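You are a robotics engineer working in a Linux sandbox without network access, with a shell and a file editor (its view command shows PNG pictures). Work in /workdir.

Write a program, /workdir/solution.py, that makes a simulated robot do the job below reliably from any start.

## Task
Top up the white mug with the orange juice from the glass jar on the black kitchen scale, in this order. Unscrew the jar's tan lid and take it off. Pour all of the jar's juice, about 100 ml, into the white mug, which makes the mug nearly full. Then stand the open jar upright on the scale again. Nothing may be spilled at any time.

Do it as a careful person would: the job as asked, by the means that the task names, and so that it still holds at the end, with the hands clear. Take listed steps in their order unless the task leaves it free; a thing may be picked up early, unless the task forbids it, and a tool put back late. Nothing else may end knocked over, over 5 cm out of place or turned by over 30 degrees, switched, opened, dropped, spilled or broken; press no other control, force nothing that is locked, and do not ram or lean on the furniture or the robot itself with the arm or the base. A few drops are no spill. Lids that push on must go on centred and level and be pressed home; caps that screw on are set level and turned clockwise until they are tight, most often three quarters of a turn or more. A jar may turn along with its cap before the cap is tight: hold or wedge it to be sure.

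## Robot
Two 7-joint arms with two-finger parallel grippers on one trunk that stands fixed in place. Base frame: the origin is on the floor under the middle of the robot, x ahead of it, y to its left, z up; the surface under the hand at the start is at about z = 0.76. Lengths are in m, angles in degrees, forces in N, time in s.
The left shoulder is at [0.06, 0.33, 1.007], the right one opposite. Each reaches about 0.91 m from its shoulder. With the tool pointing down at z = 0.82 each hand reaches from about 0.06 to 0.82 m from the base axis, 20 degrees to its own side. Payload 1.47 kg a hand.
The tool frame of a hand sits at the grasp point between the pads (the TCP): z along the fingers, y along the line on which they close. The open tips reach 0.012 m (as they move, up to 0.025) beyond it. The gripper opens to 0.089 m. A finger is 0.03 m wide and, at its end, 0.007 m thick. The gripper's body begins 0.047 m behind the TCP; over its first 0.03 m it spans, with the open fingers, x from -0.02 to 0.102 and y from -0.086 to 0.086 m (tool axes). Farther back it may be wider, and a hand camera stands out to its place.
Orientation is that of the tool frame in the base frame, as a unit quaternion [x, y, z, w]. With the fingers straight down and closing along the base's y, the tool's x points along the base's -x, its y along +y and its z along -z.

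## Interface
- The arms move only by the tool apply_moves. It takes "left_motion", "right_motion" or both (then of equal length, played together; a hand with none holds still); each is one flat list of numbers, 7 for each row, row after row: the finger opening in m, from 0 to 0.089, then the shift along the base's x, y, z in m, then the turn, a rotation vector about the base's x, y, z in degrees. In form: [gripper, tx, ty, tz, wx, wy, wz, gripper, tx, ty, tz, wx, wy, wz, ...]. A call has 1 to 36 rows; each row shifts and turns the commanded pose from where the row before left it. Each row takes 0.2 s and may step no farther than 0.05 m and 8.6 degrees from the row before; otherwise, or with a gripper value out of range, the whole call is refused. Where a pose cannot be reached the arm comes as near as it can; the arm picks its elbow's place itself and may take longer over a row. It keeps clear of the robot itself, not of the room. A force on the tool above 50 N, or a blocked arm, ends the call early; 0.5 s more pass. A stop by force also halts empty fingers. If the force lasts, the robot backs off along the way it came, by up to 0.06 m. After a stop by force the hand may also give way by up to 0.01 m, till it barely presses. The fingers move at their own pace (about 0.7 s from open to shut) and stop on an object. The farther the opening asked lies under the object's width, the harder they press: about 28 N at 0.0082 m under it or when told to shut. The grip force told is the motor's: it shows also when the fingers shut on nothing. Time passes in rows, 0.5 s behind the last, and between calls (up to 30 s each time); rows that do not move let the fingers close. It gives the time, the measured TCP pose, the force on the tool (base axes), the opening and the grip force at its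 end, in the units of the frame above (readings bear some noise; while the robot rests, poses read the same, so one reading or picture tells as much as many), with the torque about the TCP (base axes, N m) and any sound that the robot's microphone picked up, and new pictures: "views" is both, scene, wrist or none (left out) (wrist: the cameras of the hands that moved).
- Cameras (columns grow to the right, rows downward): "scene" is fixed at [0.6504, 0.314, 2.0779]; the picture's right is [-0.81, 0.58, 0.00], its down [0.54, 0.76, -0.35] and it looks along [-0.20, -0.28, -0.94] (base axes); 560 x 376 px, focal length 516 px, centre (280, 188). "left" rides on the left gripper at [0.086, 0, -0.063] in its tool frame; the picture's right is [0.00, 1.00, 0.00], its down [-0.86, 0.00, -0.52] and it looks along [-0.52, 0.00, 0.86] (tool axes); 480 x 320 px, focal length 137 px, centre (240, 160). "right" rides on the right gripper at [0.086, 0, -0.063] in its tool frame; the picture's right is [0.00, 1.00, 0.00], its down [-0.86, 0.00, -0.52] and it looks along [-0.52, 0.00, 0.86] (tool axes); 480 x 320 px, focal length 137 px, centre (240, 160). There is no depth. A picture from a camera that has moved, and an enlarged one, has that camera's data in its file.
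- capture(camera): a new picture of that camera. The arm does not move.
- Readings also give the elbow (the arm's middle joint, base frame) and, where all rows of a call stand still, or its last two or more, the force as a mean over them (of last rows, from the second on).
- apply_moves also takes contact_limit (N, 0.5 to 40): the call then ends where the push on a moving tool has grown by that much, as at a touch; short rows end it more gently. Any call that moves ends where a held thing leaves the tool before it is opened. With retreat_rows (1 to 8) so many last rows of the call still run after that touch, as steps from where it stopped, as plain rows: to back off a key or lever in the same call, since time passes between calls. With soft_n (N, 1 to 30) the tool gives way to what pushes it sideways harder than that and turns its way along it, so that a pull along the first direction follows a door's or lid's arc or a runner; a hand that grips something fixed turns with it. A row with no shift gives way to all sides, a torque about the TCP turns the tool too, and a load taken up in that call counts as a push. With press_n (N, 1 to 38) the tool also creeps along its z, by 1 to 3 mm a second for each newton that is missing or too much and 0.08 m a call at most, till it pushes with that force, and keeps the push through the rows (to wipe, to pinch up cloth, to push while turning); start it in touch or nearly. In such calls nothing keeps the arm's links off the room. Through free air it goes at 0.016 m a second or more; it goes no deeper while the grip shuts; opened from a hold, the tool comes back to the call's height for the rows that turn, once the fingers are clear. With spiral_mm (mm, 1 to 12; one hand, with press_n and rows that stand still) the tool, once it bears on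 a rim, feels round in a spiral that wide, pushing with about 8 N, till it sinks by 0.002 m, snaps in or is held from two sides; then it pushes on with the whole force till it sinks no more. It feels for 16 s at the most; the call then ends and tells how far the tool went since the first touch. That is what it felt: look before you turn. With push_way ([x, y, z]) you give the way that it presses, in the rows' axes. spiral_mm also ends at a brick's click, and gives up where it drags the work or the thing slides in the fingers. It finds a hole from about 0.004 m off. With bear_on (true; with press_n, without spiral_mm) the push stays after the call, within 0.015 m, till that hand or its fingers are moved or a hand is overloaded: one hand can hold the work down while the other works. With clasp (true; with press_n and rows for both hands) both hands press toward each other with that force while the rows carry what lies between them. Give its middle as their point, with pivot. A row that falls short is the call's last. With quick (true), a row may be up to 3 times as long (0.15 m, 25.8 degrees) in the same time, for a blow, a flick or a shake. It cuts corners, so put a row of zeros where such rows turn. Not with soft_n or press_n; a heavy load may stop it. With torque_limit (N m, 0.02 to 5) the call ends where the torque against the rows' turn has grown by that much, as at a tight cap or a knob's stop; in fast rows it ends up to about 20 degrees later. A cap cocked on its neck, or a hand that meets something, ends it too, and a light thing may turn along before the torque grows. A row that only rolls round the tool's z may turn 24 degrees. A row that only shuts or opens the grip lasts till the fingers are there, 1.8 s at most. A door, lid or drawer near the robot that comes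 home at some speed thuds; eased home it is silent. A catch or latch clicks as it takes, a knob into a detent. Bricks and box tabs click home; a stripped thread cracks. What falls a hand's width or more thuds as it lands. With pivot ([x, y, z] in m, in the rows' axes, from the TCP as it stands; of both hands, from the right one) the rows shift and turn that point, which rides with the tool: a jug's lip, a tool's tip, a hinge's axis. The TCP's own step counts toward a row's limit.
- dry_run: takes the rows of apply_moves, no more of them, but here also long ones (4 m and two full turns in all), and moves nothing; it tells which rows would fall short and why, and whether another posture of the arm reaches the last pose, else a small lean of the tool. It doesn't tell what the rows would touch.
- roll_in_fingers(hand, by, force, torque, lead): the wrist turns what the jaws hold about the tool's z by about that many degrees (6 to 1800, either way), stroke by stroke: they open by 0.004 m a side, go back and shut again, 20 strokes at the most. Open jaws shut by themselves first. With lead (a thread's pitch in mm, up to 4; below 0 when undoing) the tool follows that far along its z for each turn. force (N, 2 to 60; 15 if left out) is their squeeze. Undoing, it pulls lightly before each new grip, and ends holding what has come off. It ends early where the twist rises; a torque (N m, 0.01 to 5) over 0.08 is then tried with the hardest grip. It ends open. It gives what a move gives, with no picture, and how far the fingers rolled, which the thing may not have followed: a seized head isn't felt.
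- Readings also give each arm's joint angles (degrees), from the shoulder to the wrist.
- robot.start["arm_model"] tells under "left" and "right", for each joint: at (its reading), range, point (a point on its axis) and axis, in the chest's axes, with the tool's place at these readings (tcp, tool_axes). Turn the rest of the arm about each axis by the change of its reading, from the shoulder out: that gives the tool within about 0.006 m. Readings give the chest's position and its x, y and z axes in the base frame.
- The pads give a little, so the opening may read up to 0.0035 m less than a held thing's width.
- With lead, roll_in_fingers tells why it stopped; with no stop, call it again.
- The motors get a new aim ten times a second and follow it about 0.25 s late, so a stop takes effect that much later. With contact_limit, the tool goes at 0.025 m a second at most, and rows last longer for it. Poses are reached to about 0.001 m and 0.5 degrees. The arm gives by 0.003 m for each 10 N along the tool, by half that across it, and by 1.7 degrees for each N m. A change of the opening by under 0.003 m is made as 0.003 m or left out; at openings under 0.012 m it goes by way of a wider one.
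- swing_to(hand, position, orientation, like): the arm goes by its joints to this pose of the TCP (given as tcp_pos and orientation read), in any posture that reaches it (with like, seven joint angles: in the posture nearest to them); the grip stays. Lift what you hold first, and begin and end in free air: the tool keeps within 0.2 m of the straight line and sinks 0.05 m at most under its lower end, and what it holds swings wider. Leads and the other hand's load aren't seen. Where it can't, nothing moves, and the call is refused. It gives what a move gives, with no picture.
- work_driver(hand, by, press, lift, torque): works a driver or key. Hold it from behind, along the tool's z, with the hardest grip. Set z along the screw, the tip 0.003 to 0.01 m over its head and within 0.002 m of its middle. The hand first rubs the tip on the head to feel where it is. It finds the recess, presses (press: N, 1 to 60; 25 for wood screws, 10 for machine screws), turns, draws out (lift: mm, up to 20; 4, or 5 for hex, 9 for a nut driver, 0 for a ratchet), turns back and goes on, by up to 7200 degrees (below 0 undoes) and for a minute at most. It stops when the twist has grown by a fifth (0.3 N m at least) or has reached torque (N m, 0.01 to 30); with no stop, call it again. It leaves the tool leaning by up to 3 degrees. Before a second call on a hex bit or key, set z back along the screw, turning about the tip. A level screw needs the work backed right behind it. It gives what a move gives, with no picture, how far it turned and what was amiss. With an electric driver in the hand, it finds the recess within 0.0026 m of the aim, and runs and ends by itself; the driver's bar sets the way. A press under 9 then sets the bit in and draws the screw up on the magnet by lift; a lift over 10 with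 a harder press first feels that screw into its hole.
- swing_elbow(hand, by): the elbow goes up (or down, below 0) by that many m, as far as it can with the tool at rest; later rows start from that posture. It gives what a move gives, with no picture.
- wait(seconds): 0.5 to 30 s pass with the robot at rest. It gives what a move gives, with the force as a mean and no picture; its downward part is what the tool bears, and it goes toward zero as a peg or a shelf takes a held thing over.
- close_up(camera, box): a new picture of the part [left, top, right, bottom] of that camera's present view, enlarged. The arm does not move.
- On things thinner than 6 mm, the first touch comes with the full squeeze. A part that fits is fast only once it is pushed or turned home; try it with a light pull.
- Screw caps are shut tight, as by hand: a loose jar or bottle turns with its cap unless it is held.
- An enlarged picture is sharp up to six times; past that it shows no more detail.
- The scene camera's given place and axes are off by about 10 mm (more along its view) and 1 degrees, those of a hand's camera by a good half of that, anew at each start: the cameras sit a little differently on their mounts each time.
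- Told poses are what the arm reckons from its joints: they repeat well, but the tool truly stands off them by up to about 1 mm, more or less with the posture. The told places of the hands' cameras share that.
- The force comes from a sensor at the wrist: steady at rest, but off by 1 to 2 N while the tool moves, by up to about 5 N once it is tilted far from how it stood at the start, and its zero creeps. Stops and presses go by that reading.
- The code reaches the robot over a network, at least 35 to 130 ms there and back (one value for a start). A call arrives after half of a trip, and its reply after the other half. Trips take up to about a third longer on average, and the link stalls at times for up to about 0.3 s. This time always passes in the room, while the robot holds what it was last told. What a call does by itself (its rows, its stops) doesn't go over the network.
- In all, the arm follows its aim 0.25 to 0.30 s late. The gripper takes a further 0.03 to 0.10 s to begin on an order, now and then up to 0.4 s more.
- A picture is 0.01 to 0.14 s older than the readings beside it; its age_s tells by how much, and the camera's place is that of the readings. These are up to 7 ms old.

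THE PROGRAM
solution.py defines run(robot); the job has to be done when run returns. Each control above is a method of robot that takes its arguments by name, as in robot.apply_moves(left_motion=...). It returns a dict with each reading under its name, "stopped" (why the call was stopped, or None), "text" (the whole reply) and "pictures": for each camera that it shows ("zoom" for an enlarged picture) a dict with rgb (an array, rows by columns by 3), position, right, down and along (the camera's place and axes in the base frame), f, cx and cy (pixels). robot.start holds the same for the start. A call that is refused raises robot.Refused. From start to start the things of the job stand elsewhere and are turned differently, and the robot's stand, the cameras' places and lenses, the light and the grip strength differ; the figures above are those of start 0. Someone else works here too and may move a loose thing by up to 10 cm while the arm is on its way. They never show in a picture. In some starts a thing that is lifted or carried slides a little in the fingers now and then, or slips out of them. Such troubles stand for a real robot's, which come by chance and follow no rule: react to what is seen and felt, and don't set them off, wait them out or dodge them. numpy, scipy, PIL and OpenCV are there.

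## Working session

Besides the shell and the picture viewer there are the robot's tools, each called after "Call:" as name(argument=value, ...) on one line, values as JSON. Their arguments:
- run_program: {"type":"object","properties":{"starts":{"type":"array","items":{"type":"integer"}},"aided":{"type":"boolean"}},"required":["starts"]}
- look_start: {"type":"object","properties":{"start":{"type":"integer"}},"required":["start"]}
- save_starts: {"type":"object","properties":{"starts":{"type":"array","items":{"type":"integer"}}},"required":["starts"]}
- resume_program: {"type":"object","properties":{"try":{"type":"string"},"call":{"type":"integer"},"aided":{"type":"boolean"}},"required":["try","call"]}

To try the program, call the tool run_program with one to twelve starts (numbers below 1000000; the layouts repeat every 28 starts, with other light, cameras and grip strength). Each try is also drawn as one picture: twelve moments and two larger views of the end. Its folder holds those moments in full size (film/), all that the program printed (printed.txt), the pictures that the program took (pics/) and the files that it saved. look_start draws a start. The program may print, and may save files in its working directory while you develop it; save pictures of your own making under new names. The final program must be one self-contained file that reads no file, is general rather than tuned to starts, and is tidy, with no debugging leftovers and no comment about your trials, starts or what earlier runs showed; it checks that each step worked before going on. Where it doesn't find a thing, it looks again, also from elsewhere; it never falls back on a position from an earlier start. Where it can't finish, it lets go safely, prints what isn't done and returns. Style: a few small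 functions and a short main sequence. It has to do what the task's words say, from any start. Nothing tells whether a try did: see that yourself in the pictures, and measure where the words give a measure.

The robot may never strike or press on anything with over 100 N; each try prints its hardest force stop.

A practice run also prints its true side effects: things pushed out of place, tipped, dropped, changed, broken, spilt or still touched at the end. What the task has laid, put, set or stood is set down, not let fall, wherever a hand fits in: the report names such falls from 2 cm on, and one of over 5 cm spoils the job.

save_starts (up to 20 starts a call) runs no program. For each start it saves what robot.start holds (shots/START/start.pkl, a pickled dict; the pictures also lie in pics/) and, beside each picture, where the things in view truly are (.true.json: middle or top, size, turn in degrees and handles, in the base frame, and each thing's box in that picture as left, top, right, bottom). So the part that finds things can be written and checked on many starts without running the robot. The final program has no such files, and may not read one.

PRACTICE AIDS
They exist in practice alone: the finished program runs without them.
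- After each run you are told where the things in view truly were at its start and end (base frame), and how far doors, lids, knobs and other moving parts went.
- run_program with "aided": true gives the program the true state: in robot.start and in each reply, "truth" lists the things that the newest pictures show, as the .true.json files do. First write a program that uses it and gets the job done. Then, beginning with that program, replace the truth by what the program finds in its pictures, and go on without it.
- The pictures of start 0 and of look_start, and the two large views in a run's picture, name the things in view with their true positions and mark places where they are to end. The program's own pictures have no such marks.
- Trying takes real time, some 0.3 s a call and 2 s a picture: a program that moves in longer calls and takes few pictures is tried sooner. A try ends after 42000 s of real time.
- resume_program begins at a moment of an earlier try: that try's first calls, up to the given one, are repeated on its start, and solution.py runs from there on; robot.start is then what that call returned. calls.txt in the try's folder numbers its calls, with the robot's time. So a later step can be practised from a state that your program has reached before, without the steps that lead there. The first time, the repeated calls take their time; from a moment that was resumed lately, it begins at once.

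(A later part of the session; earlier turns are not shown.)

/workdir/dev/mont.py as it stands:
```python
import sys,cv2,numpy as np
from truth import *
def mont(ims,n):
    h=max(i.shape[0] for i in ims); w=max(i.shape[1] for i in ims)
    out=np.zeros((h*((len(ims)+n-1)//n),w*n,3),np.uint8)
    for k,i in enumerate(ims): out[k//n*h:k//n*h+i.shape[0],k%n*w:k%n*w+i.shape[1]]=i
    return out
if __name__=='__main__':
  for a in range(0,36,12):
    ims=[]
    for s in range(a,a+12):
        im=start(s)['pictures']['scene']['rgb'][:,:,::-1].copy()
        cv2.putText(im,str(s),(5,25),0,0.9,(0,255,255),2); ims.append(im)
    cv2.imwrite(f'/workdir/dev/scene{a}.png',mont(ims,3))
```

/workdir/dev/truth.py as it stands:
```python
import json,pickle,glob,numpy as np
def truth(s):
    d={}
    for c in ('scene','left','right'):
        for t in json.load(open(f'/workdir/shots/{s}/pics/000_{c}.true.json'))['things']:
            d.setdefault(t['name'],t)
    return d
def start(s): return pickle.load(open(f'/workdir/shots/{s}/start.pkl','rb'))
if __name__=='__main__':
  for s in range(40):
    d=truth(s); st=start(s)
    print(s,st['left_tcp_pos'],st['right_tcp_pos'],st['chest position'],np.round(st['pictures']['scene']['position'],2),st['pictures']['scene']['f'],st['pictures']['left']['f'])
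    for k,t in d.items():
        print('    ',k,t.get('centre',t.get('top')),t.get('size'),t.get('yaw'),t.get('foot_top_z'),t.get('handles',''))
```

View /workdir/dev/scene0.png

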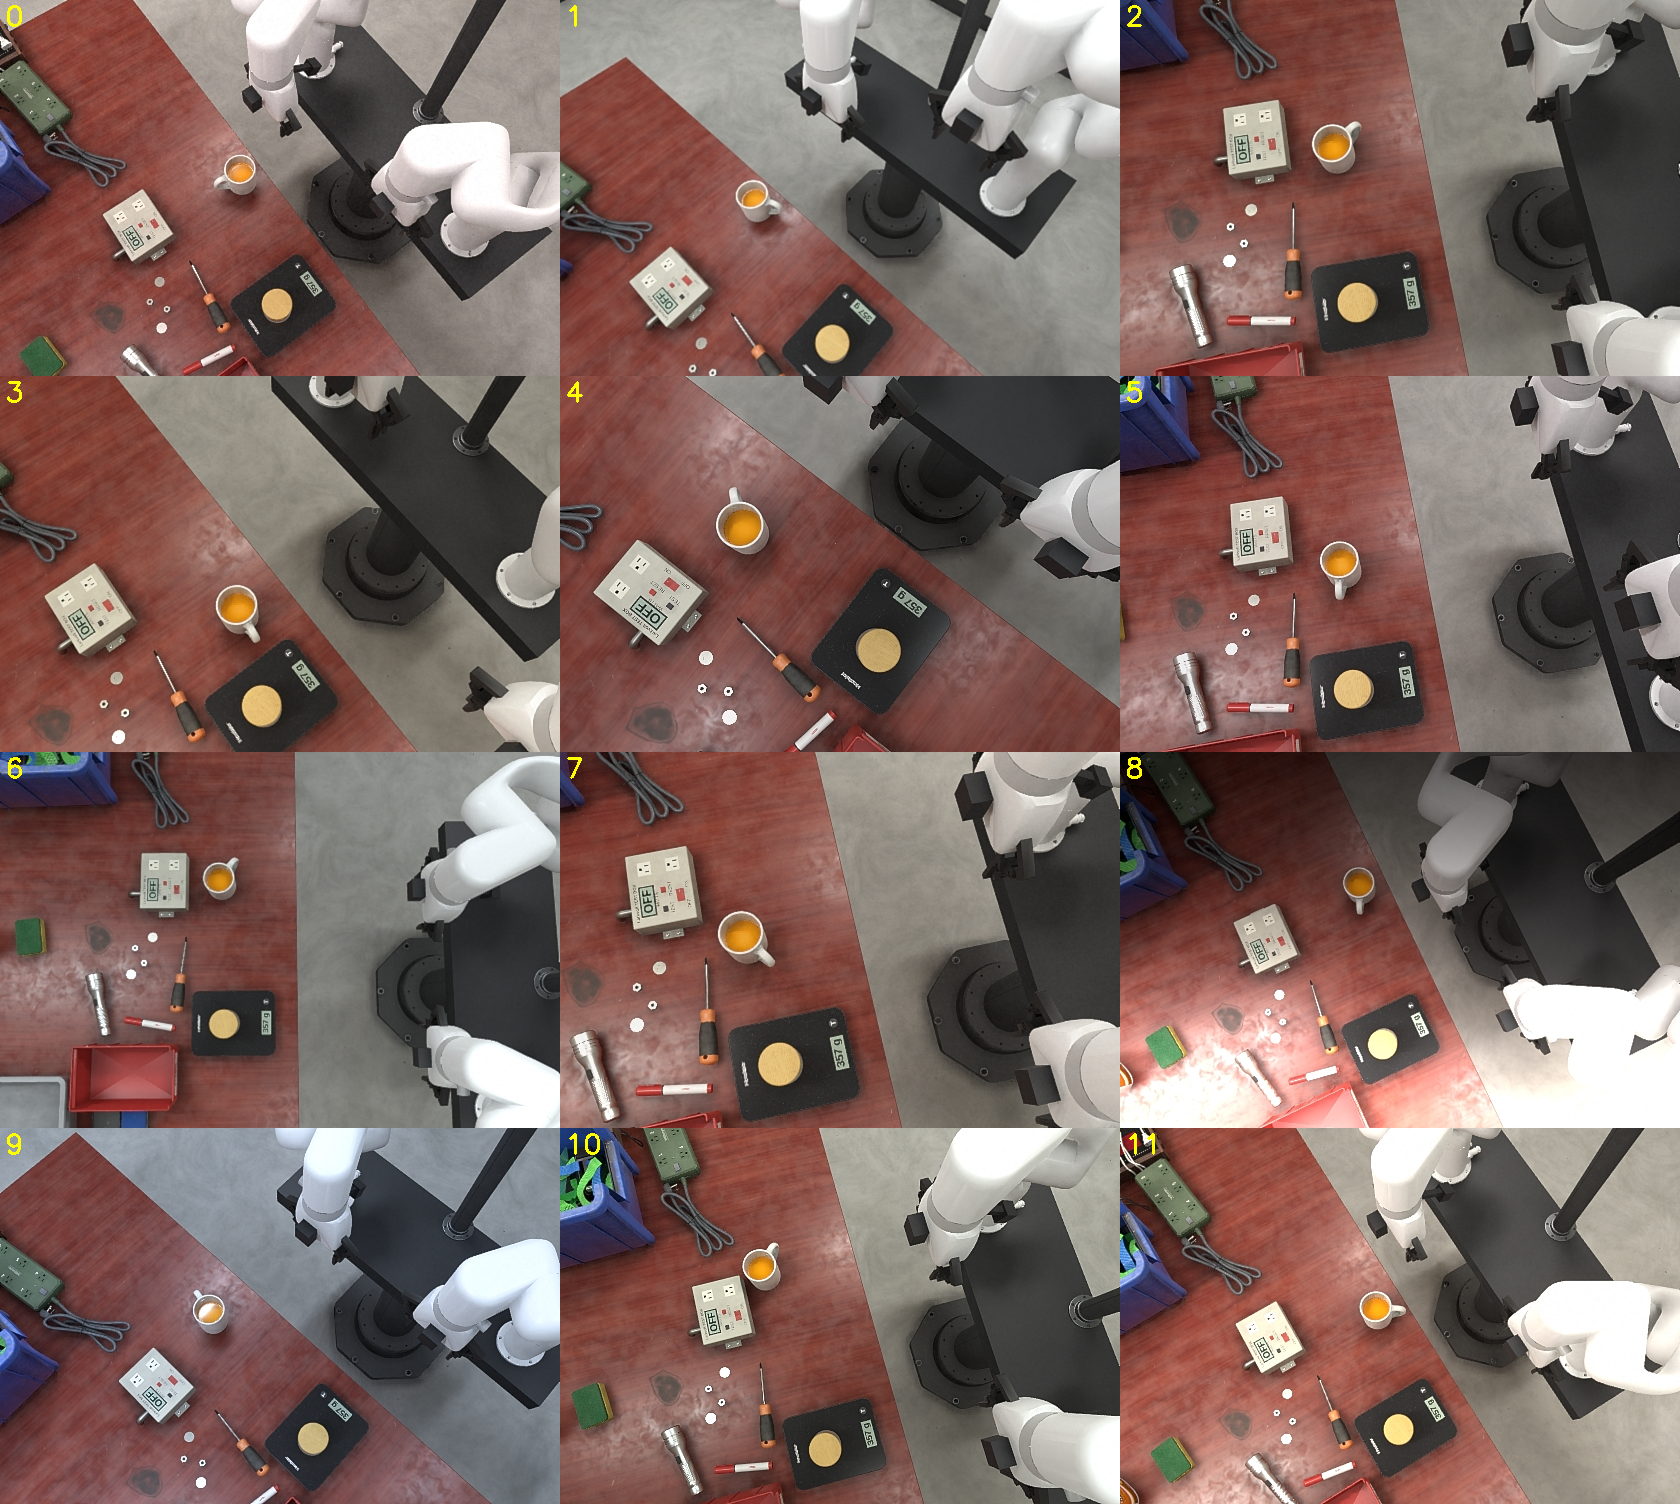

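View /workdir/dev/scene12.png

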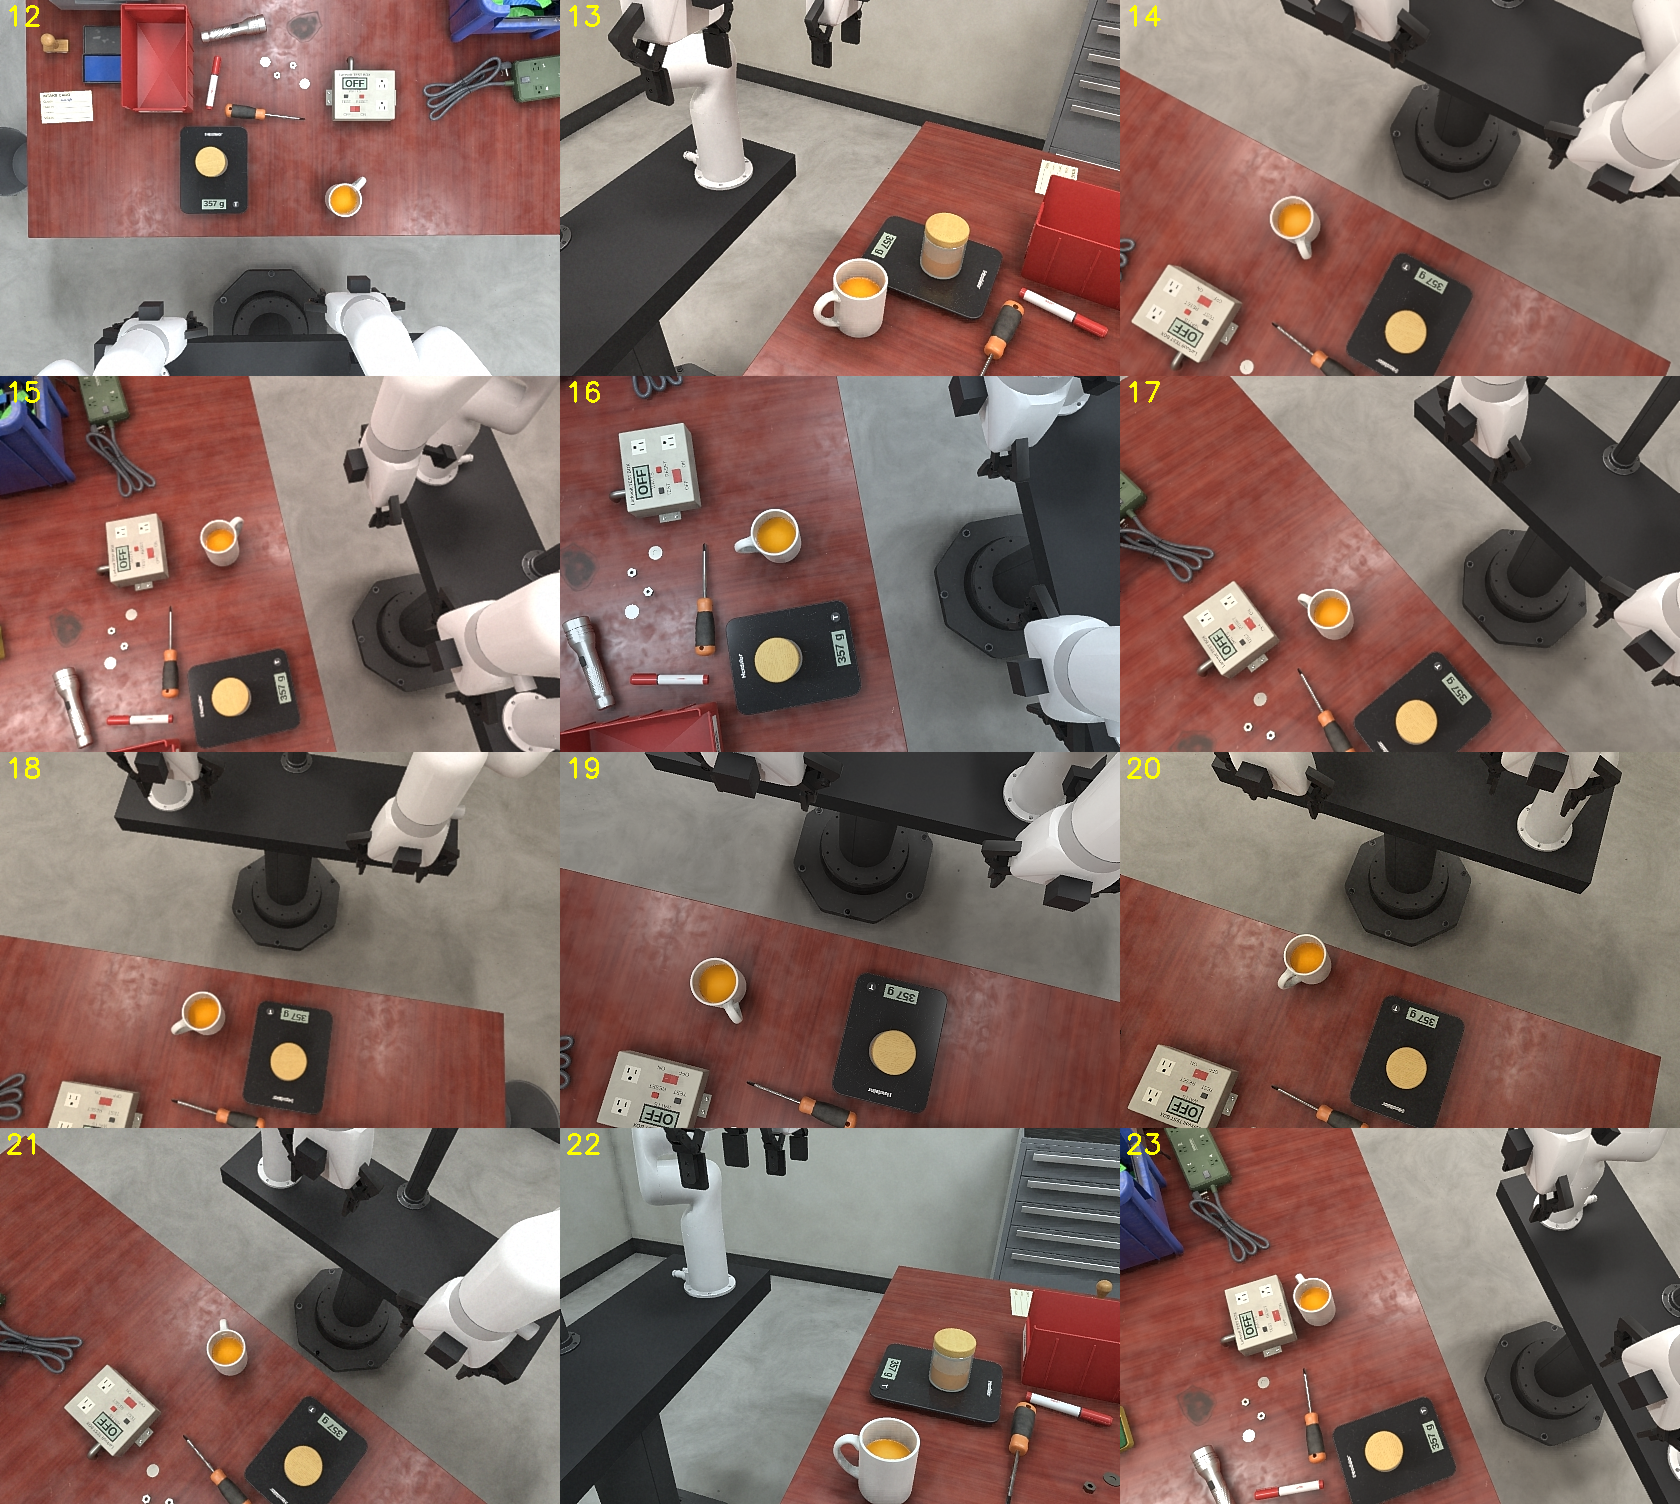

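View /workdir/dev/scene24.png

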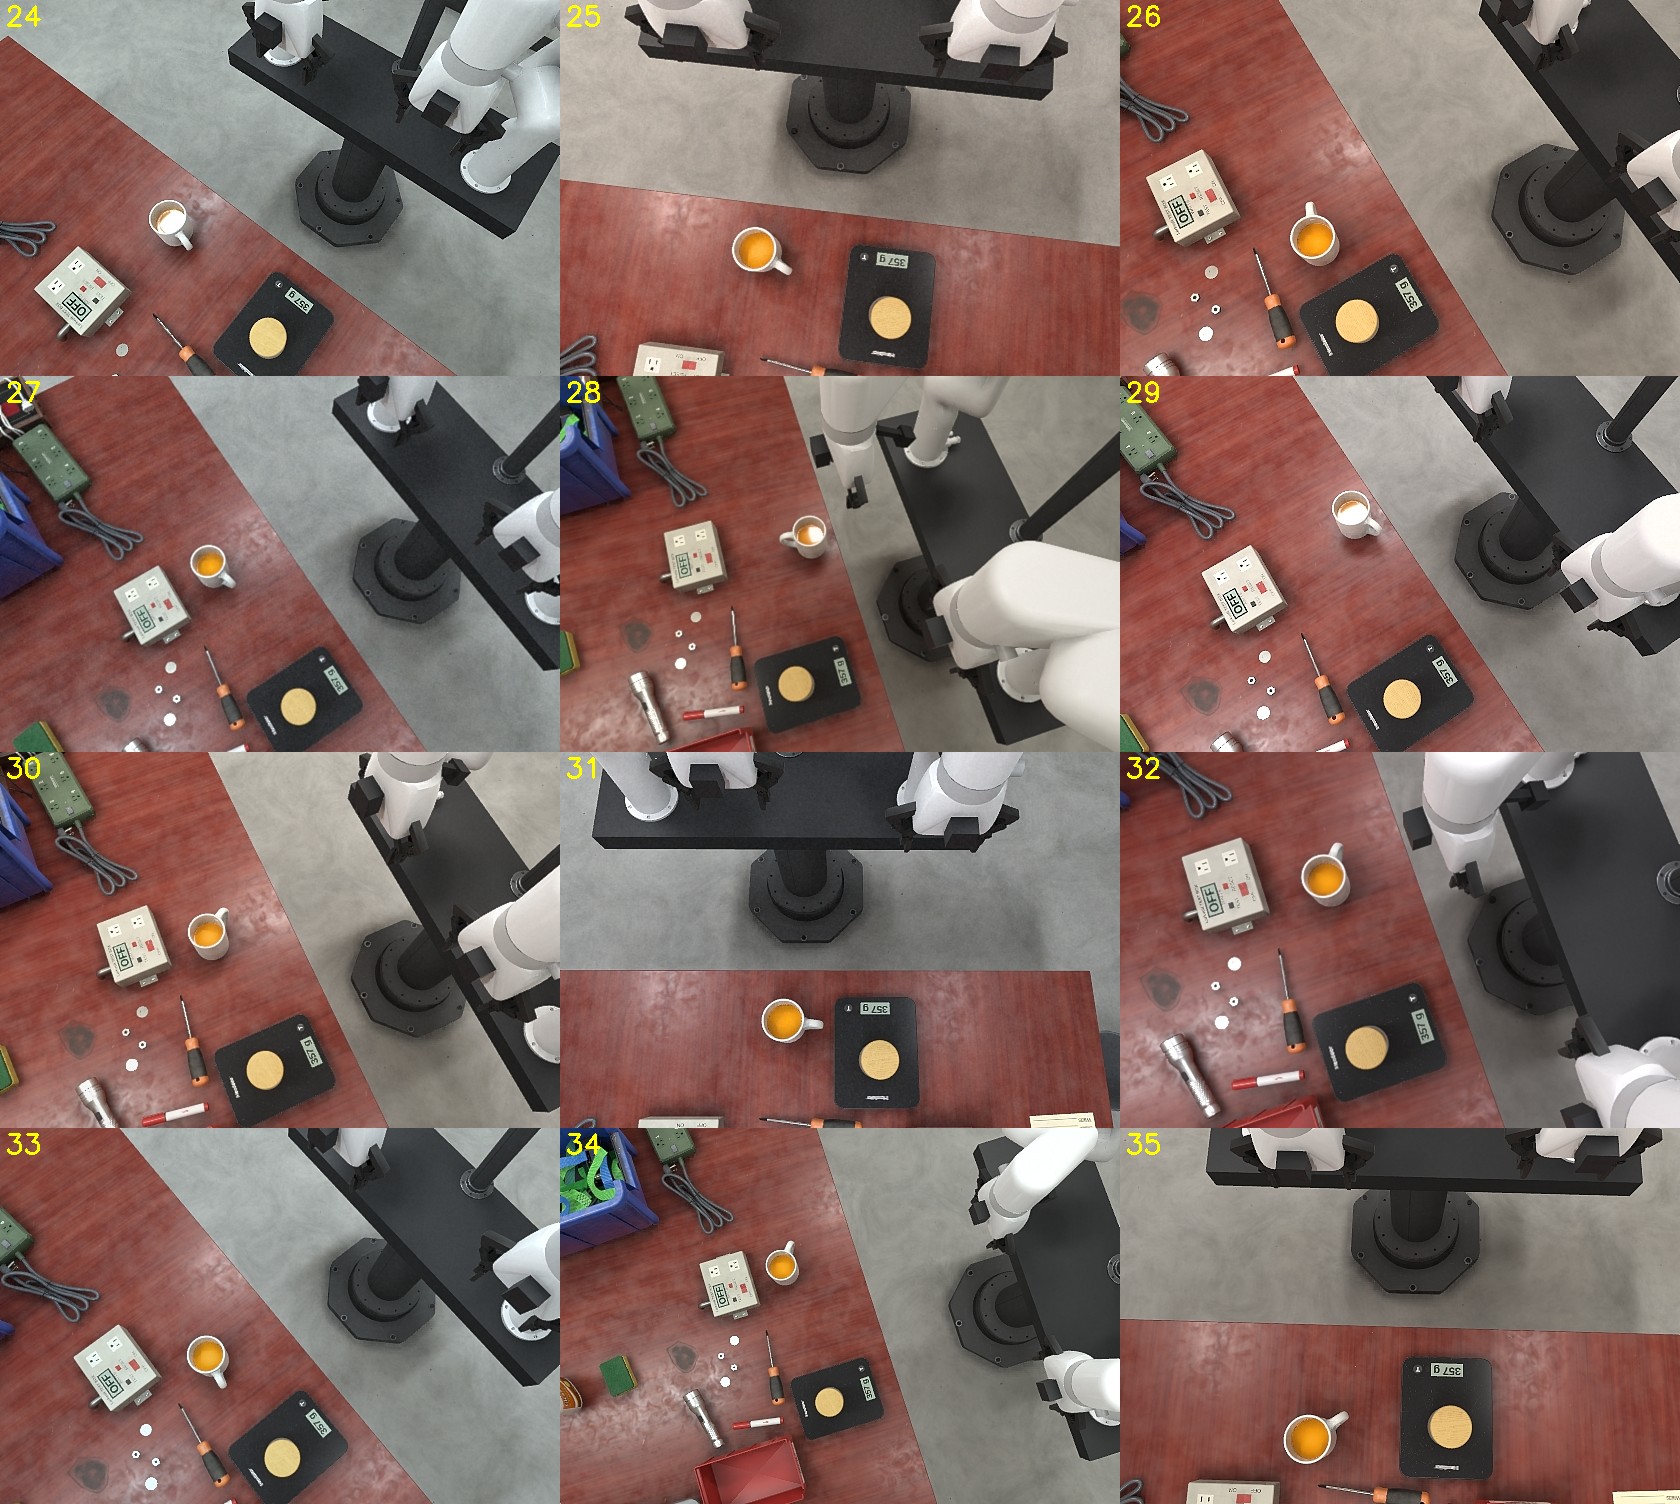

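```bash
cd /workdir/dev; python -c "
from truth import *
for s in range(28):
    d=truth(s); j=np.array(d['frosted glass jar']['centre']); m=np.array(d['mug']['centre']); y=d['mug']['yaw']
    print(s,j[:2],m[:2],'rel',np.round(m-j,3)[:2],y,'dL %.2f dR %.2f mugL %.2f'%(np.hypot(*(j[:2]-[.06,.33])),np.hypot(*(j[:2]-[.06,-.33])),np.hypot(*(m[:2]-[.06,.33]))))
import cv2
from mont import mont
a=start(13)['pictures']['scene']['rgb'][:,:,::-1]; b=start(22)['pictures']['scene']['rgb'][:,:,::-1]
ims=[cv2.resize(a[190:350,240:450],None,fx=4,fy=4,interpolation=cv2.INTER_CUBIC),cv2.resize(a[0:120,30:240],None,fx=4,fy=4,interpolation=cv2.INTER_CUBIC),cv2.resize(b[190:376,250:460],None,fx=4,fy=4,interpolation=cv2.INTER_CUBIC),cv2.resize(start(7)['pictures']['scene']['rgb'][0:160,350:560,::-1],None,fx=4,fy=4,interpolation=cv2.INTER_CUBIC)]
cv2.imwrite('z.png',mont(ims,2))
"
```

```text
0 [0.578 0.2  ] [ 0.475 -0.133] rel [-0.103 -0.333] -10.0 dL 0.53 dR 0.74 mugL 0.62
1 [0.678 0.25 ] [ 0.555 -0.122] rel [-0.123 -0.372] 114.0 dL 0.62 dR 0.85 mugL 0.67
2 [0.678 0.15 ] [ 0.667 -0.176] rel [-0.011 -0.326] -143.0 dL 0.64 dR 0.78 mugL 0.79
3 [0.678 0.2  ] [0.607 0.037] rel [-0.071 -0.163] 85.0 dL 0.63 dR 0.81 mugL 0.62
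4 [0.578 0.1  ] [ 0.545 -0.226] rel [-0.033 -0.326] -127.0 dL 0.57 dR 0.67 mugL 0.74
5 [0.728 0.2  ] [ 0.725 -0.044] rel [-0.003 -0.244] 79.0 dL 0.68 dR 0.85 mugL 0.76
6 [0.778 0.1  ] [ 0.783 -0.285] rel [ 0.005 -0.385] -126.0 dL 0.75 dR 0.84 mugL 0.95
7 [0.678 0.05 ] [ 0.694 -0.176] rel [ 0.016 -0.226] 126.0 dL 0.68 dR 0.73 mugL 0.81
8 [0.628 0.15 ] [ 0.52  -0.229] rel [-0.108 -0.379] 65.0 dL 0.60 dR 0.74 mugL 0.72
9 [0.628 0.1  ] [ 0.57  -0.321] rel [-0.058 -0.421] -102.0 dL 0.61 dR 0.71 mugL 0.83
10 [0.628 0.15 ] [ 0.665 -0.309] rel [ 0.037 -0.459] -132.0 dL 0.60 dR 0.74 mugL 0.88
11 [0.578 0.25 ] [ 0.458 -0.03 ] rel [-0.12 -0.28] 148.0 dL 0.52 dR 0.78 mugL 0.54
12 [0.628 0.15 ] [ 0.548 -0.182] rel [-0.08  -0.332] -46.0 dL 0.60 dR 0.74 mugL 0.71
13 [0.578 0.25 ] [0.486 0.082] rel [-0.092 -0.168] -125.0 dL 0.52 dR 0.78 mugL 0.49
14 [0.678 0.15 ] [ 0.613 -0.116] rel [-0.065 -0.266] 48.0 dL 0.64 dR 0.78 mugL 0.71
15 [0.678 0.15 ] [ 0.634 -0.201] rel [-0.044 -0.351] -140.0 dL 0.64 dR 0.78 mugL 0.78
16 [0.678 0.1  ] [ 0.668 -0.106] rel [-0.01  -0.206] 7.0 dL 0.66 dR 0.75 mugL 0.75
17 [0.678 0.15 ] [ 0.681 -0.128] rel [ 0.003 -0.278] -67.0 dL 0.64 dR 0.78 mugL 0.77
18 [0.728 0.1  ] [ 0.668 -0.105] rel [-0.06  -0.205] -50.0 dL 0.71 dR 0.79 mugL 0.75
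19 [0.628 0.15 ] [ 0.599 -0.152] rel [-0.029 -0.302] 43.0 dL 0.60 dR 0.74 mugL 0.72
20 [0.678 0.2  ] [ 0.561 -0.052] rel [-0.117 -0.252] -24.0 dL 0.63 dR 0.81 mugL 0.63
21 [0.628 0.2  ] [ 0.54 -0.08] rel [-0.088 -0.28 ] -130.0 dL 0.58 dR 0.78 mugL 0.63
22 [0.678 0.1  ] [ 0.603 -0.149] rel [-0.075 -0.249] -175.0 dL 0.66 dR 0.75 mugL 0.72
23 [0.678 0.1  ] [ 0.725 -0.269] rel [ 0.047 -0.369] -75.0 dL 0.66 dR 0.75 mugL 0.90
24 [0.728 0.15 ] [ 0.675 -0.156] rel [-0.053 -0.306] 76.0 dL 0.69 dR 0.82 mugL 0.78
25 [0.678 0.15 ] [ 0.597 -0.091] rel [-0.081 -0.241] 64.0 dL 0.64 dR 0.78 mugL 0.68
26 [0.778 0.05 ] [ 0.77  -0.135] rel [-0.008 -0.185] -109.0 dL 0.77 dR 0.81 mugL 0.85
27 [0.728 0.2  ] [ 0.725 -0.158] rel [-0.003 -0.358] 108.0 dL 0.68 dR 0.85 mugL 0.82
```

View /workdir/dev/z.png

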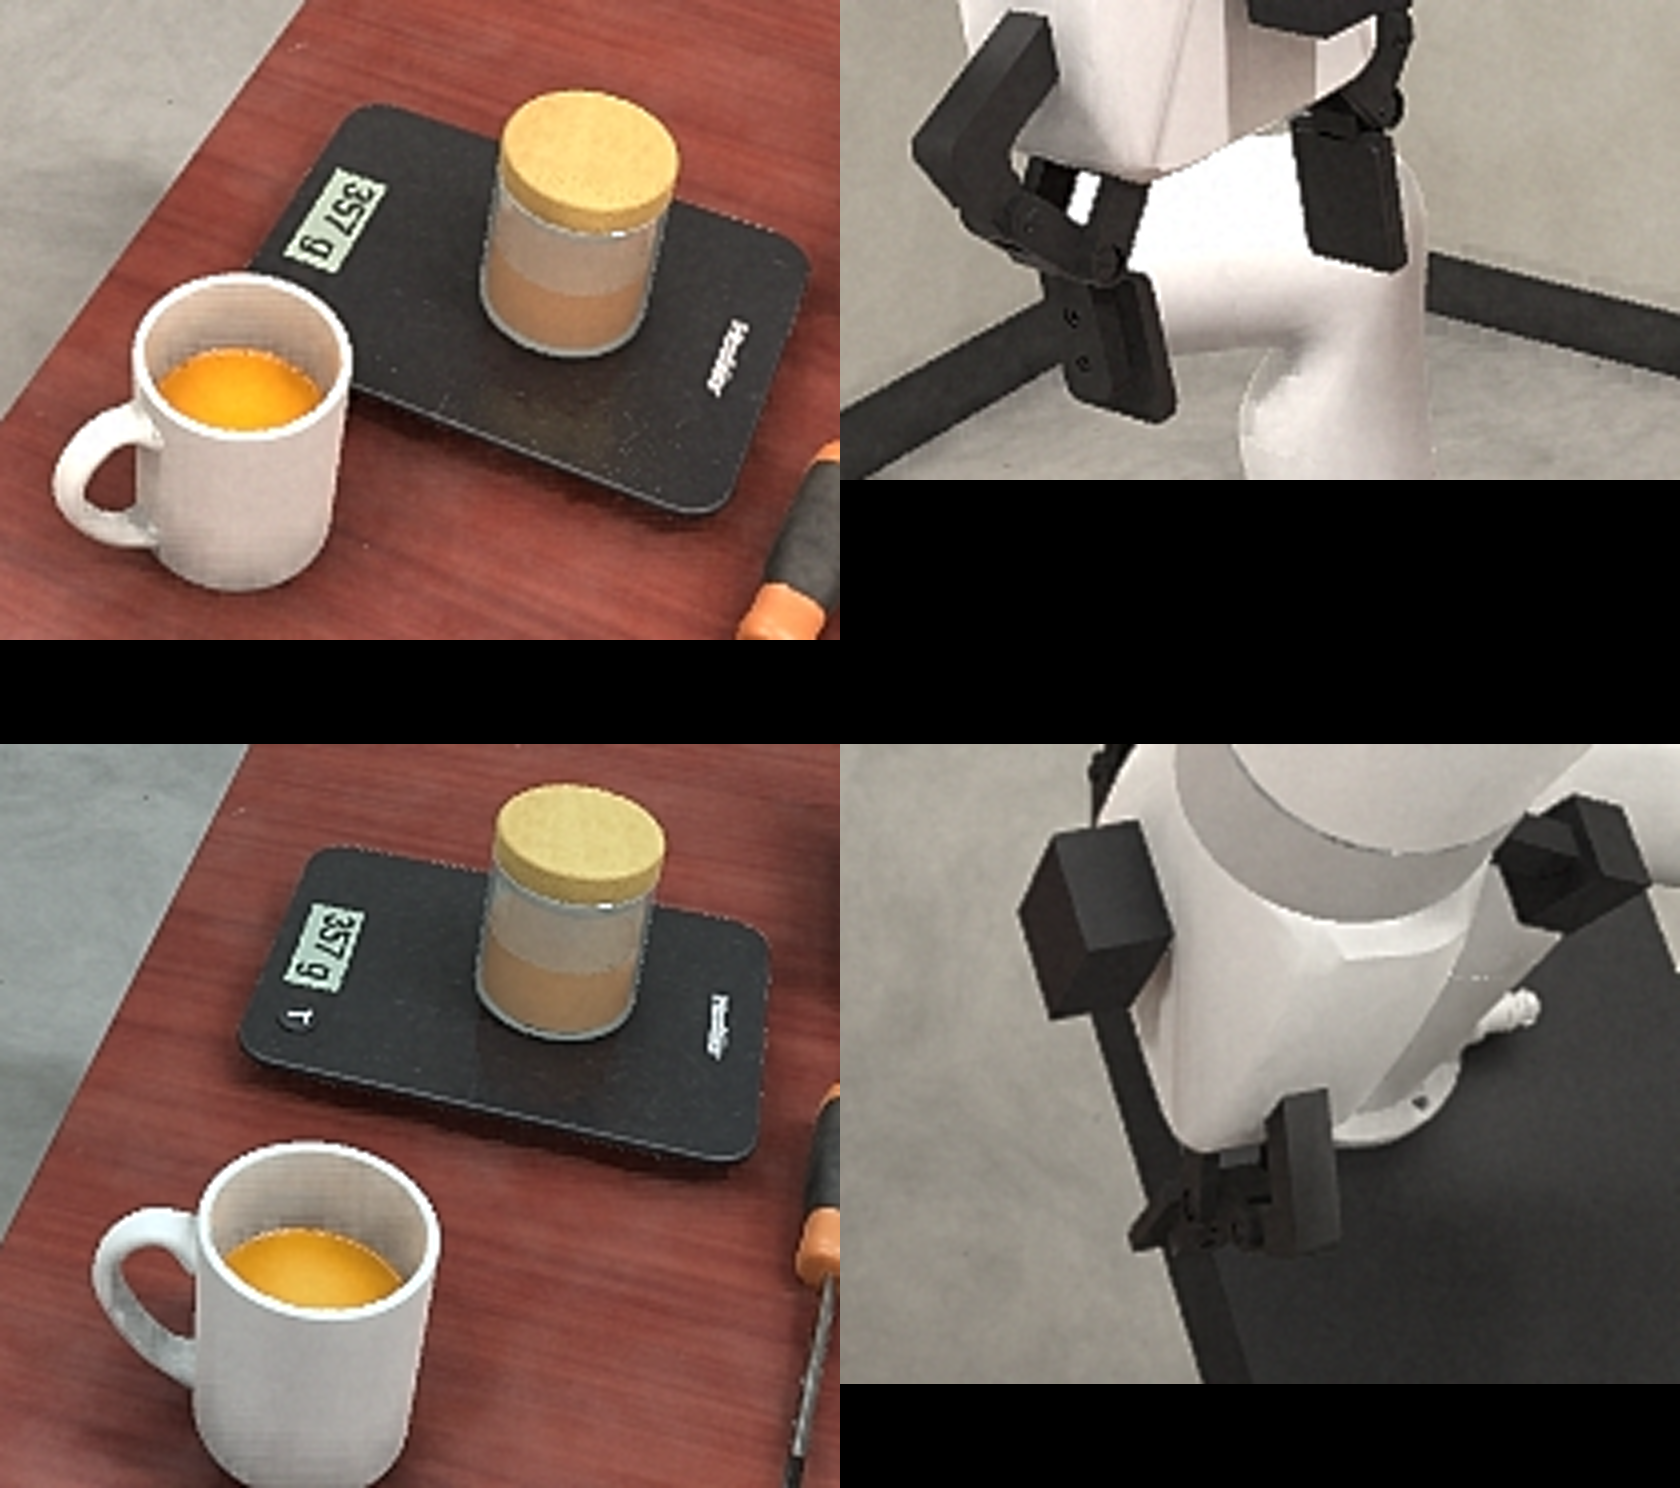

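```bash
cd /workdir/dev; cat > kin.py <<'E'
import numpy as np
from scipy.spatial.transform import Rotation as Rot
from scipy.optimize import least_squares
from truth import start,truth
S0=start(0); CH=np.array(S0['chest position'])
def rod(a,t):
    K=np.array([[0,-a[2],a[1]],[a[2],0,-a[0]],[-a[1],a[0],0]])
    return np.eye(3)+np.sin(t)*K+(1-np.cos(t))*K@K
def fk(h,q,full=False):
    m=S0['arm_model'][h]; R=np.eye(3); t=np.zeros(3); P=[];A=[]
    for i in range(7):
        a=np.array(m['axis'][i]); a/=np.linalg.norm(a); p=np.array(m['point'][i])
        P.append(R@p+t+CH); A.append(R@a)
        Ri=rod(a,np.radians(q[i]-m['at'][i])); t=R@(p-Ri@p)+t; R=R@Ri
    p=R@np.array(m['tcp'])+t+CH; Rt=R@np.array(m['tool_axes']).T
    return (p,Rt,np.array(P),np.array(A)) if full else (p,Rt)
LIM=np.array(S0['arm_model']['left']['range'])
def ik(h,p,R,q0,it=100,rest=None,w=0.0):
    q=np.array(q0,float)
    for k in range(it):
        pp,RR,P,A=fk(h,q,True)
        e=np.r_[p-pp,0.3*Rot.from_matrix(R@RR.T).as_rotvec()]
        if np.linalg.norm(e)<2e-4 and (rest is None or k>20): break
        J=np.vstack([np.cross(A,pp-P).T,0.3*A.T])
        Ji=J.T@np.linalg.inv(J@J.T+1e-4*np.eye(6))
        dq=Ji@e
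        if rest is not None and k<=20: dq+= w*(np.eye(7)-np.linalg.pinv(J)@J)@np.radians(rest-q)
        dq*=min(1,0.25/np.abs(dq).max())
        q=np.clip(q+np.degrees(dq),LIM[:,0],LIM[:,1])
    return q,np.linalg.norm(e)
def side(yaw,pitch):
    y,p=np.radians([yaw,pitch]); z=np.array([np.cos(y)*np.cos(p),np.sin(y)*np.cos(p),-np.sin(p)])
    yy=np.array([np.sin(y),-np.cos(y),0]); return np.c_[np.cross(yy,z),yy,z]
if __name__=='__main__':
    np.set_printoptions(precision=3,suppress=True,linewidth=160)
    rng=np.random.default_rng(0)
    for h,j,yaw in [('right',(.678,.15),25),('right',(.728,.2),30),('right',(.578,.25),10),('right',(.578,.1),10),('left',(.678,.15),0)]:
        print(h,j,yaw); R=side(yaw,6); out=[]
        for k in range(40):
            q0=rng.uniform(LIM[:,0],LIM[:,1])*0.6; q0[3]=100;q0[1]=abs(q0[1])*.5; q0[0]*=.5;q0[2]*=.5
            q,e=ik(h,np.r_[j,.816],R,q0)
            if e<1e-3:
                P=fk(h,q,True)[2]; out.append((P[4][2],q,P[3],P[4]))
        for o in sorted(out,key=lambda o:-o[0])[:8]: print('  ',o[1].round(0),o[2],o[3])
E
python kin.py
```

```text
right (0.678, 0.15) 25
   [  64.   61.  -30.   83. -150.   38. -175.] [ 0.205 -0.091  1.109] [0.46  0.056 0.917]
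   [  26.   57.   20.   87. -163.   51.  154.] [ 0.298 -0.195  1.124] [0.476 0.019 0.91 ]
   [  24.   58.   22.   87. -164.   52.  152.] [ 0.302 -0.201  1.122] [0.477 0.017 0.909]
   [  23.   58.   24.   87. -164.   52.  151.] [ 0.305 -0.204  1.12 ] [0.477 0.016 0.908]
   [  20.   59.   27.   87. -166.   52.  149.] [ 0.311 -0.213  1.116] [0.478 0.013 0.906]
   [  19.   60.   29.   87. -166.   53.  148.] [ 0.313 -0.217  1.114] [0.479 0.012 0.906]
   [  16.   61.   32.   87. -167.   53.  145.] [ 0.319 -0.225  1.11 ] [0.48  0.01  0.904]
   [  14.   63.   36.   87. -169.   54.  143.] [ 0.324 -0.234  1.104] [0.481 0.007 0.902]
right (0.728, 0.2) 30
   [  45.   71.  -10.   55. -158.   30.  172.] [ 0.273 -0.127  1.054] [0.528 0.072 0.917]
   [  38.   70.    3.   57. -162.   32.  163.] [ 0.289 -0.147  1.057] [0.533 0.061 0.914]
   [  33.   71.   12.   57. -165.   34.  157.] [ 0.3   -0.161  1.055] [0.537 0.055 0.911]
   [  29.   72.   20.   58. -168.   35.  152.] [ 0.309 -0.173  1.052] [0.539 0.05  0.908]
   [  26.   73.   25.   58. -170.   36.  148.] [ 0.315 -0.182  1.048] [0.541 0.046 0.906]
   [  21.   76.   35.   58. -173.   36.  141.] [ 0.325 -0.198  1.038] [0.545 0.039 0.901]
   [  19.   77.   39.   58. -175.   37.  138.] [ 0.328 -0.204  1.033] [0.546 0.036 0.898]
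   [  19.   77.   39.   58. -175.   37.  138.] [ 0.328 -0.204  1.033] [0.546 0.036 0.898]
right (0.578, 0.25) 10
   [  77.   66.  -28.   74. -100.   44.  148.] [ 0.149 -0.057  1.085] [0.35  0.168 0.906]
   [  76.   66.  -27.   74. -101.   45.  148.] [ 0.15  -0.058  1.086] [0.35  0.168 0.906]
   [  64.   62.   -7.   75. -114.   55.  144.] [ 0.189 -0.078  1.099] [0.35  0.165 0.903]
   [  51.   62.   13.   76. -126.   65.  140.] [ 0.229 -0.103  1.098] [0.351 0.16  0.899]
   [  46.   64.   21.   77. -131.   69.  137.] [ 0.245 -0.114  1.094] [0.351 0.157 0.897]
   [  44.   64.   24.   77. -133.   70.  136.] [ 0.251 -0.118  1.091] [0.351 0.156 0.896]
   [  42.   65.   27.   78. -135.   71.  135.] [ 0.256 -0.122  1.089] [0.351 0.155 0.895]
   [  41.   65.   27.   78. -135.   72.  135.] [ 0.258 -0.123  1.088] [0.351 0.155 0.895]
right (0.578, 0.1) 10
   [  61.   44.  -10.  109. -130.   60.  164.] [ 0.186 -0.124  1.181] [0.347 0.038 0.915]
   [  49.   43.    3.  110. -134.   66.  159.] [ 0.216 -0.148  1.183] [0.348 0.032 0.913]
   [  38.   44.   15.  111. -138.   71.  155.] [ 0.241 -0.17   1.18 ] [0.349 0.027 0.91 ]
   [  36.   45.   17.  111. -139.   72.  154.] [ 0.246 -0.174  1.179] [0.349 0.026 0.91 ]
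   [  35.   45.   18.  111. -139.   72.  154.] [ 0.248 -0.177  1.179] [0.349 0.025 0.91 ]
   [  28.   47.   26.  111. -142.   75.  150.] [ 0.267 -0.194  1.172] [0.35  0.021 0.907]
   [  27.   47.   27.  112. -143.   76.  150.] [ 0.27  -0.197  1.171] [0.35  0.021 0.907]
   [  27.   47.   27.  112. -143.   76.  150.] [ 0.27  -0.198  1.171] [0.35  0.02  0.907]
left (0.678, 0.15) 0
   [  33.   38.   -9.  121. -152.   62.  175.] [0.25  0.217 1.206] [0.44  0.157 0.917]
   [  33.   38.   -9.  121. -152.   62.  175.] [0.25  0.217 1.206] [0.44  0.157 0.917]
   [  52.   42.  -28.  120. -148.   56. -175.] [0.223 0.163 1.192] [0.44  0.143 0.917]
   [  19.   37.    5.  122. -155.   66.  168.] [0.267 0.255 1.208] [0.44  0.165 0.916]
   [  16.   38.    8.  122. -155.   67.  167.] [0.27  0.263 1.207] [0.44  0.167 0.916]
   [   4.   39.   20.  122. -158.   70.  161.] [0.282 0.298 1.202] [0.44  0.175 0.913]
   [   2.   40.   21.  122. -159.   70.  160.] [0.284 0.302 1.201] [0.44  0.176 0.913]
   [  -5.   42.   28.  123. -161.   72.  156.] [0.291 0.325 1.195] [0.44  0.181 0.911]
```

```bash
cd /workdir; cat > dev/lib.py <<'E'
import numpy as np, cv2, pickle
from scipy.spatial.transform import Rotation as Rot
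np.set_printoptions(precision=4,suppress=True,linewidth=170)
UP=np.array([0,0,1.])
def turn(axis,deg): return Rot.from_rotvec(np.radians(deg)*np.asarray(axis,float)/np.linalg.norm(axis)).as_matrix()
def side(yaw,pitch):
    y,p=np.radians([yaw,pitch]); z=np.array([np.cos(y)*np.cos(p),np.sin(y)*np.cos(p),-np.sin(p)])
    yy=np.array([np.sin(y),-np.cos(y),0]); return np.c_[np.cross(yy,z),yy,z]
def down(yaw): return turn(UP,yaw)@np.diag([-1.,1,-1])
class B:
    def __init__(s,robot):
        s.r=robot; s.now=dict(robot.start); s.grip={h:min(.089,robot.start[h+'_width']) for h in('left','right')}; s.n=0
        for h in s.grip:
            if robot.start[h+'_gripper_force']>5: s.grip[h]=0.0
    def call(s,name,**k):
        r=getattr(s.r,name)(**k); s.now.update(r); return r
    def pose(s,h): return np.array(s.now[h+'_tcp_pos']),Rot.from_quat(s.now[h+'_orientation']).as_matrix()
    def rows(s,h,poses,step=.03,deg=7):
        p,R=s.pose(h); out=[]
        for q,Q in poses:
            w=Rot.from_matrix(Q@R.T).as_rotvec(degrees=True); d=q-p
            n=int(max(1,np.ceil(np.linalg.norm(d)/step),np.ceil(np.linalg.norm(w)/deg)))
            out+=[[s.grip[h],*(d/n),*(w/n)]]*n; p,R=q,Q
        return out
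    def play(s,h,rows,**k):
        for i in range(0,len(rows),36):
            r=s.call('apply_moves',**{h+'_motion':[float(x) for x in np.ravel(rows[i:i+36])]},**k)
            if r['stopped']: print('STOP',r['stopped']); break
        return r
    def go(s,h,*poses,step=.03,deg=7,**k):
        r=s.play(h,s.rows(h,poses,step,deg),**k); p,R=s.pose(h)
        s.log(h,'go err %.4f %.1f'%(np.linalg.norm(p-poses[-1][0]),np.degrees(Rot.from_matrix(R@poses[-1][1].T).magnitude()))); return r
    def fingers(s,h,w,**k):
        s.grip[h]=w; r=s.play(h,[[w,0,0,0,0,0,0]],**k); s.log(h,'grip %.3f'%w); return r
    def swing(s,h,p,R,like=None):
        k=dict(like=list(map(float,like))) if like is not None else {}
        r=s.call('swing_to',hand=h,position=list(map(float,p)),orientation=list(map(float,Rot.from_matrix(R).as_quat())),**k); s.log(h,'swing'); return r
    def log(s,h,t):
        n=s.now; print('%.1f'%n['clock'],h[0],t,n[h+'_tcp_pos'],'F',n[h+'_wrist_force'],'T',n[h+'_torque'],'w',n[h+'_width'],n[h+'_gripper_force'],'q',np.round(n[h+'_joint angles']).astype(int).tolist())
    def pic(s,cam,name=None,box=None):
        r=s.call('close_up',camera=cam,box=[float(b) for b in box]) if box is not None else s.call('capture',camera=cam)
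        p=r['pictures']['zoom' if box is not None else cam]
        if name: cv2.imwrite(name+'.png',p['rgb'][:,:,::-1]); pickle.dump((p,{k:v for k,v in s.now.items() if k not in('pictures','arm_model')}),open(name+'.pkl','wb'))
        return p
    def zoom(s,cam,pt,half,name=None):
        p=s.pic(cam); u,v=project(p,pt); z=(pt-p['position'])@p['along']; a=half*p['f']/z; H,W=p['rgb'].shape[:2]
        return s.pic(cam,name,[max(0,u-a*1.3),max(0,v-a),min(W,u+a*1.3),min(H,v+a)])
def project(p,pts):
    d=np.asarray(pts)-p['position']; z=d@p['along']
    return np.stack([p['cx']+p['f']*(d@p['right'])/z,p['cy']+p['f']*(d@p['down'])/z],-1)
def true(r,name):
    return next((t for t in r['truth'] if t['name']==name),None)
E
cat > dev/e1.py <<'E'
def run(robot):
    b=B(robot)
    jar=np.array(true(robot.start,'frosted glass jar')['centre']); print(robot.start['truth'])
    b.go('left',(np.array([.40,.40,1.1]),down(0)))
    R=side(20,6); g=np.r_[jar[:2],.817]
    r=b.swing('right',g-.10*R[:,2]+.12*UP,R,[50,55,0,90,-140,55,160]); print(r['text'])
    b.go('right',(g-.09*R[:,2],R),views='wrist')
    b.pic('right','pre')
    b.go('right',(g,R),step=.015)
    b.pic('right','at')
    r=b.fingers('right',0.0); print(r['text'])
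    b.pic('right','held')
    z=b.zoom('scene',g,.15,'held_scene'); print({k:v for k,v in z.items() if k!='rgb'},z['rgb'].shape)
    # side view from the left hand
    y=R[:,1]
    b.go('left',(g-.05*R[:,2]-.12*y+.15*UP,down(-70)))
    b.zoom('left',g-.05*R[:,2],.15,'side1')
    D=down(20+180)
    D=down(-160)
    print(robot.dry_run(left_motion=list(np.ravel(b.rows('left',[(np.r_[jar[:2],1.0],down(-120))],.05,8))))['text'])
    print(robot.dry_run(left_motion=list(np.ravel(b.rows('left',[(np.r_[jar[:2],1.0],down(80))],.05,8))))['text'])
E
cat dev/lib.py dev/e1.py > solution.py
```

```text
(no output)
```

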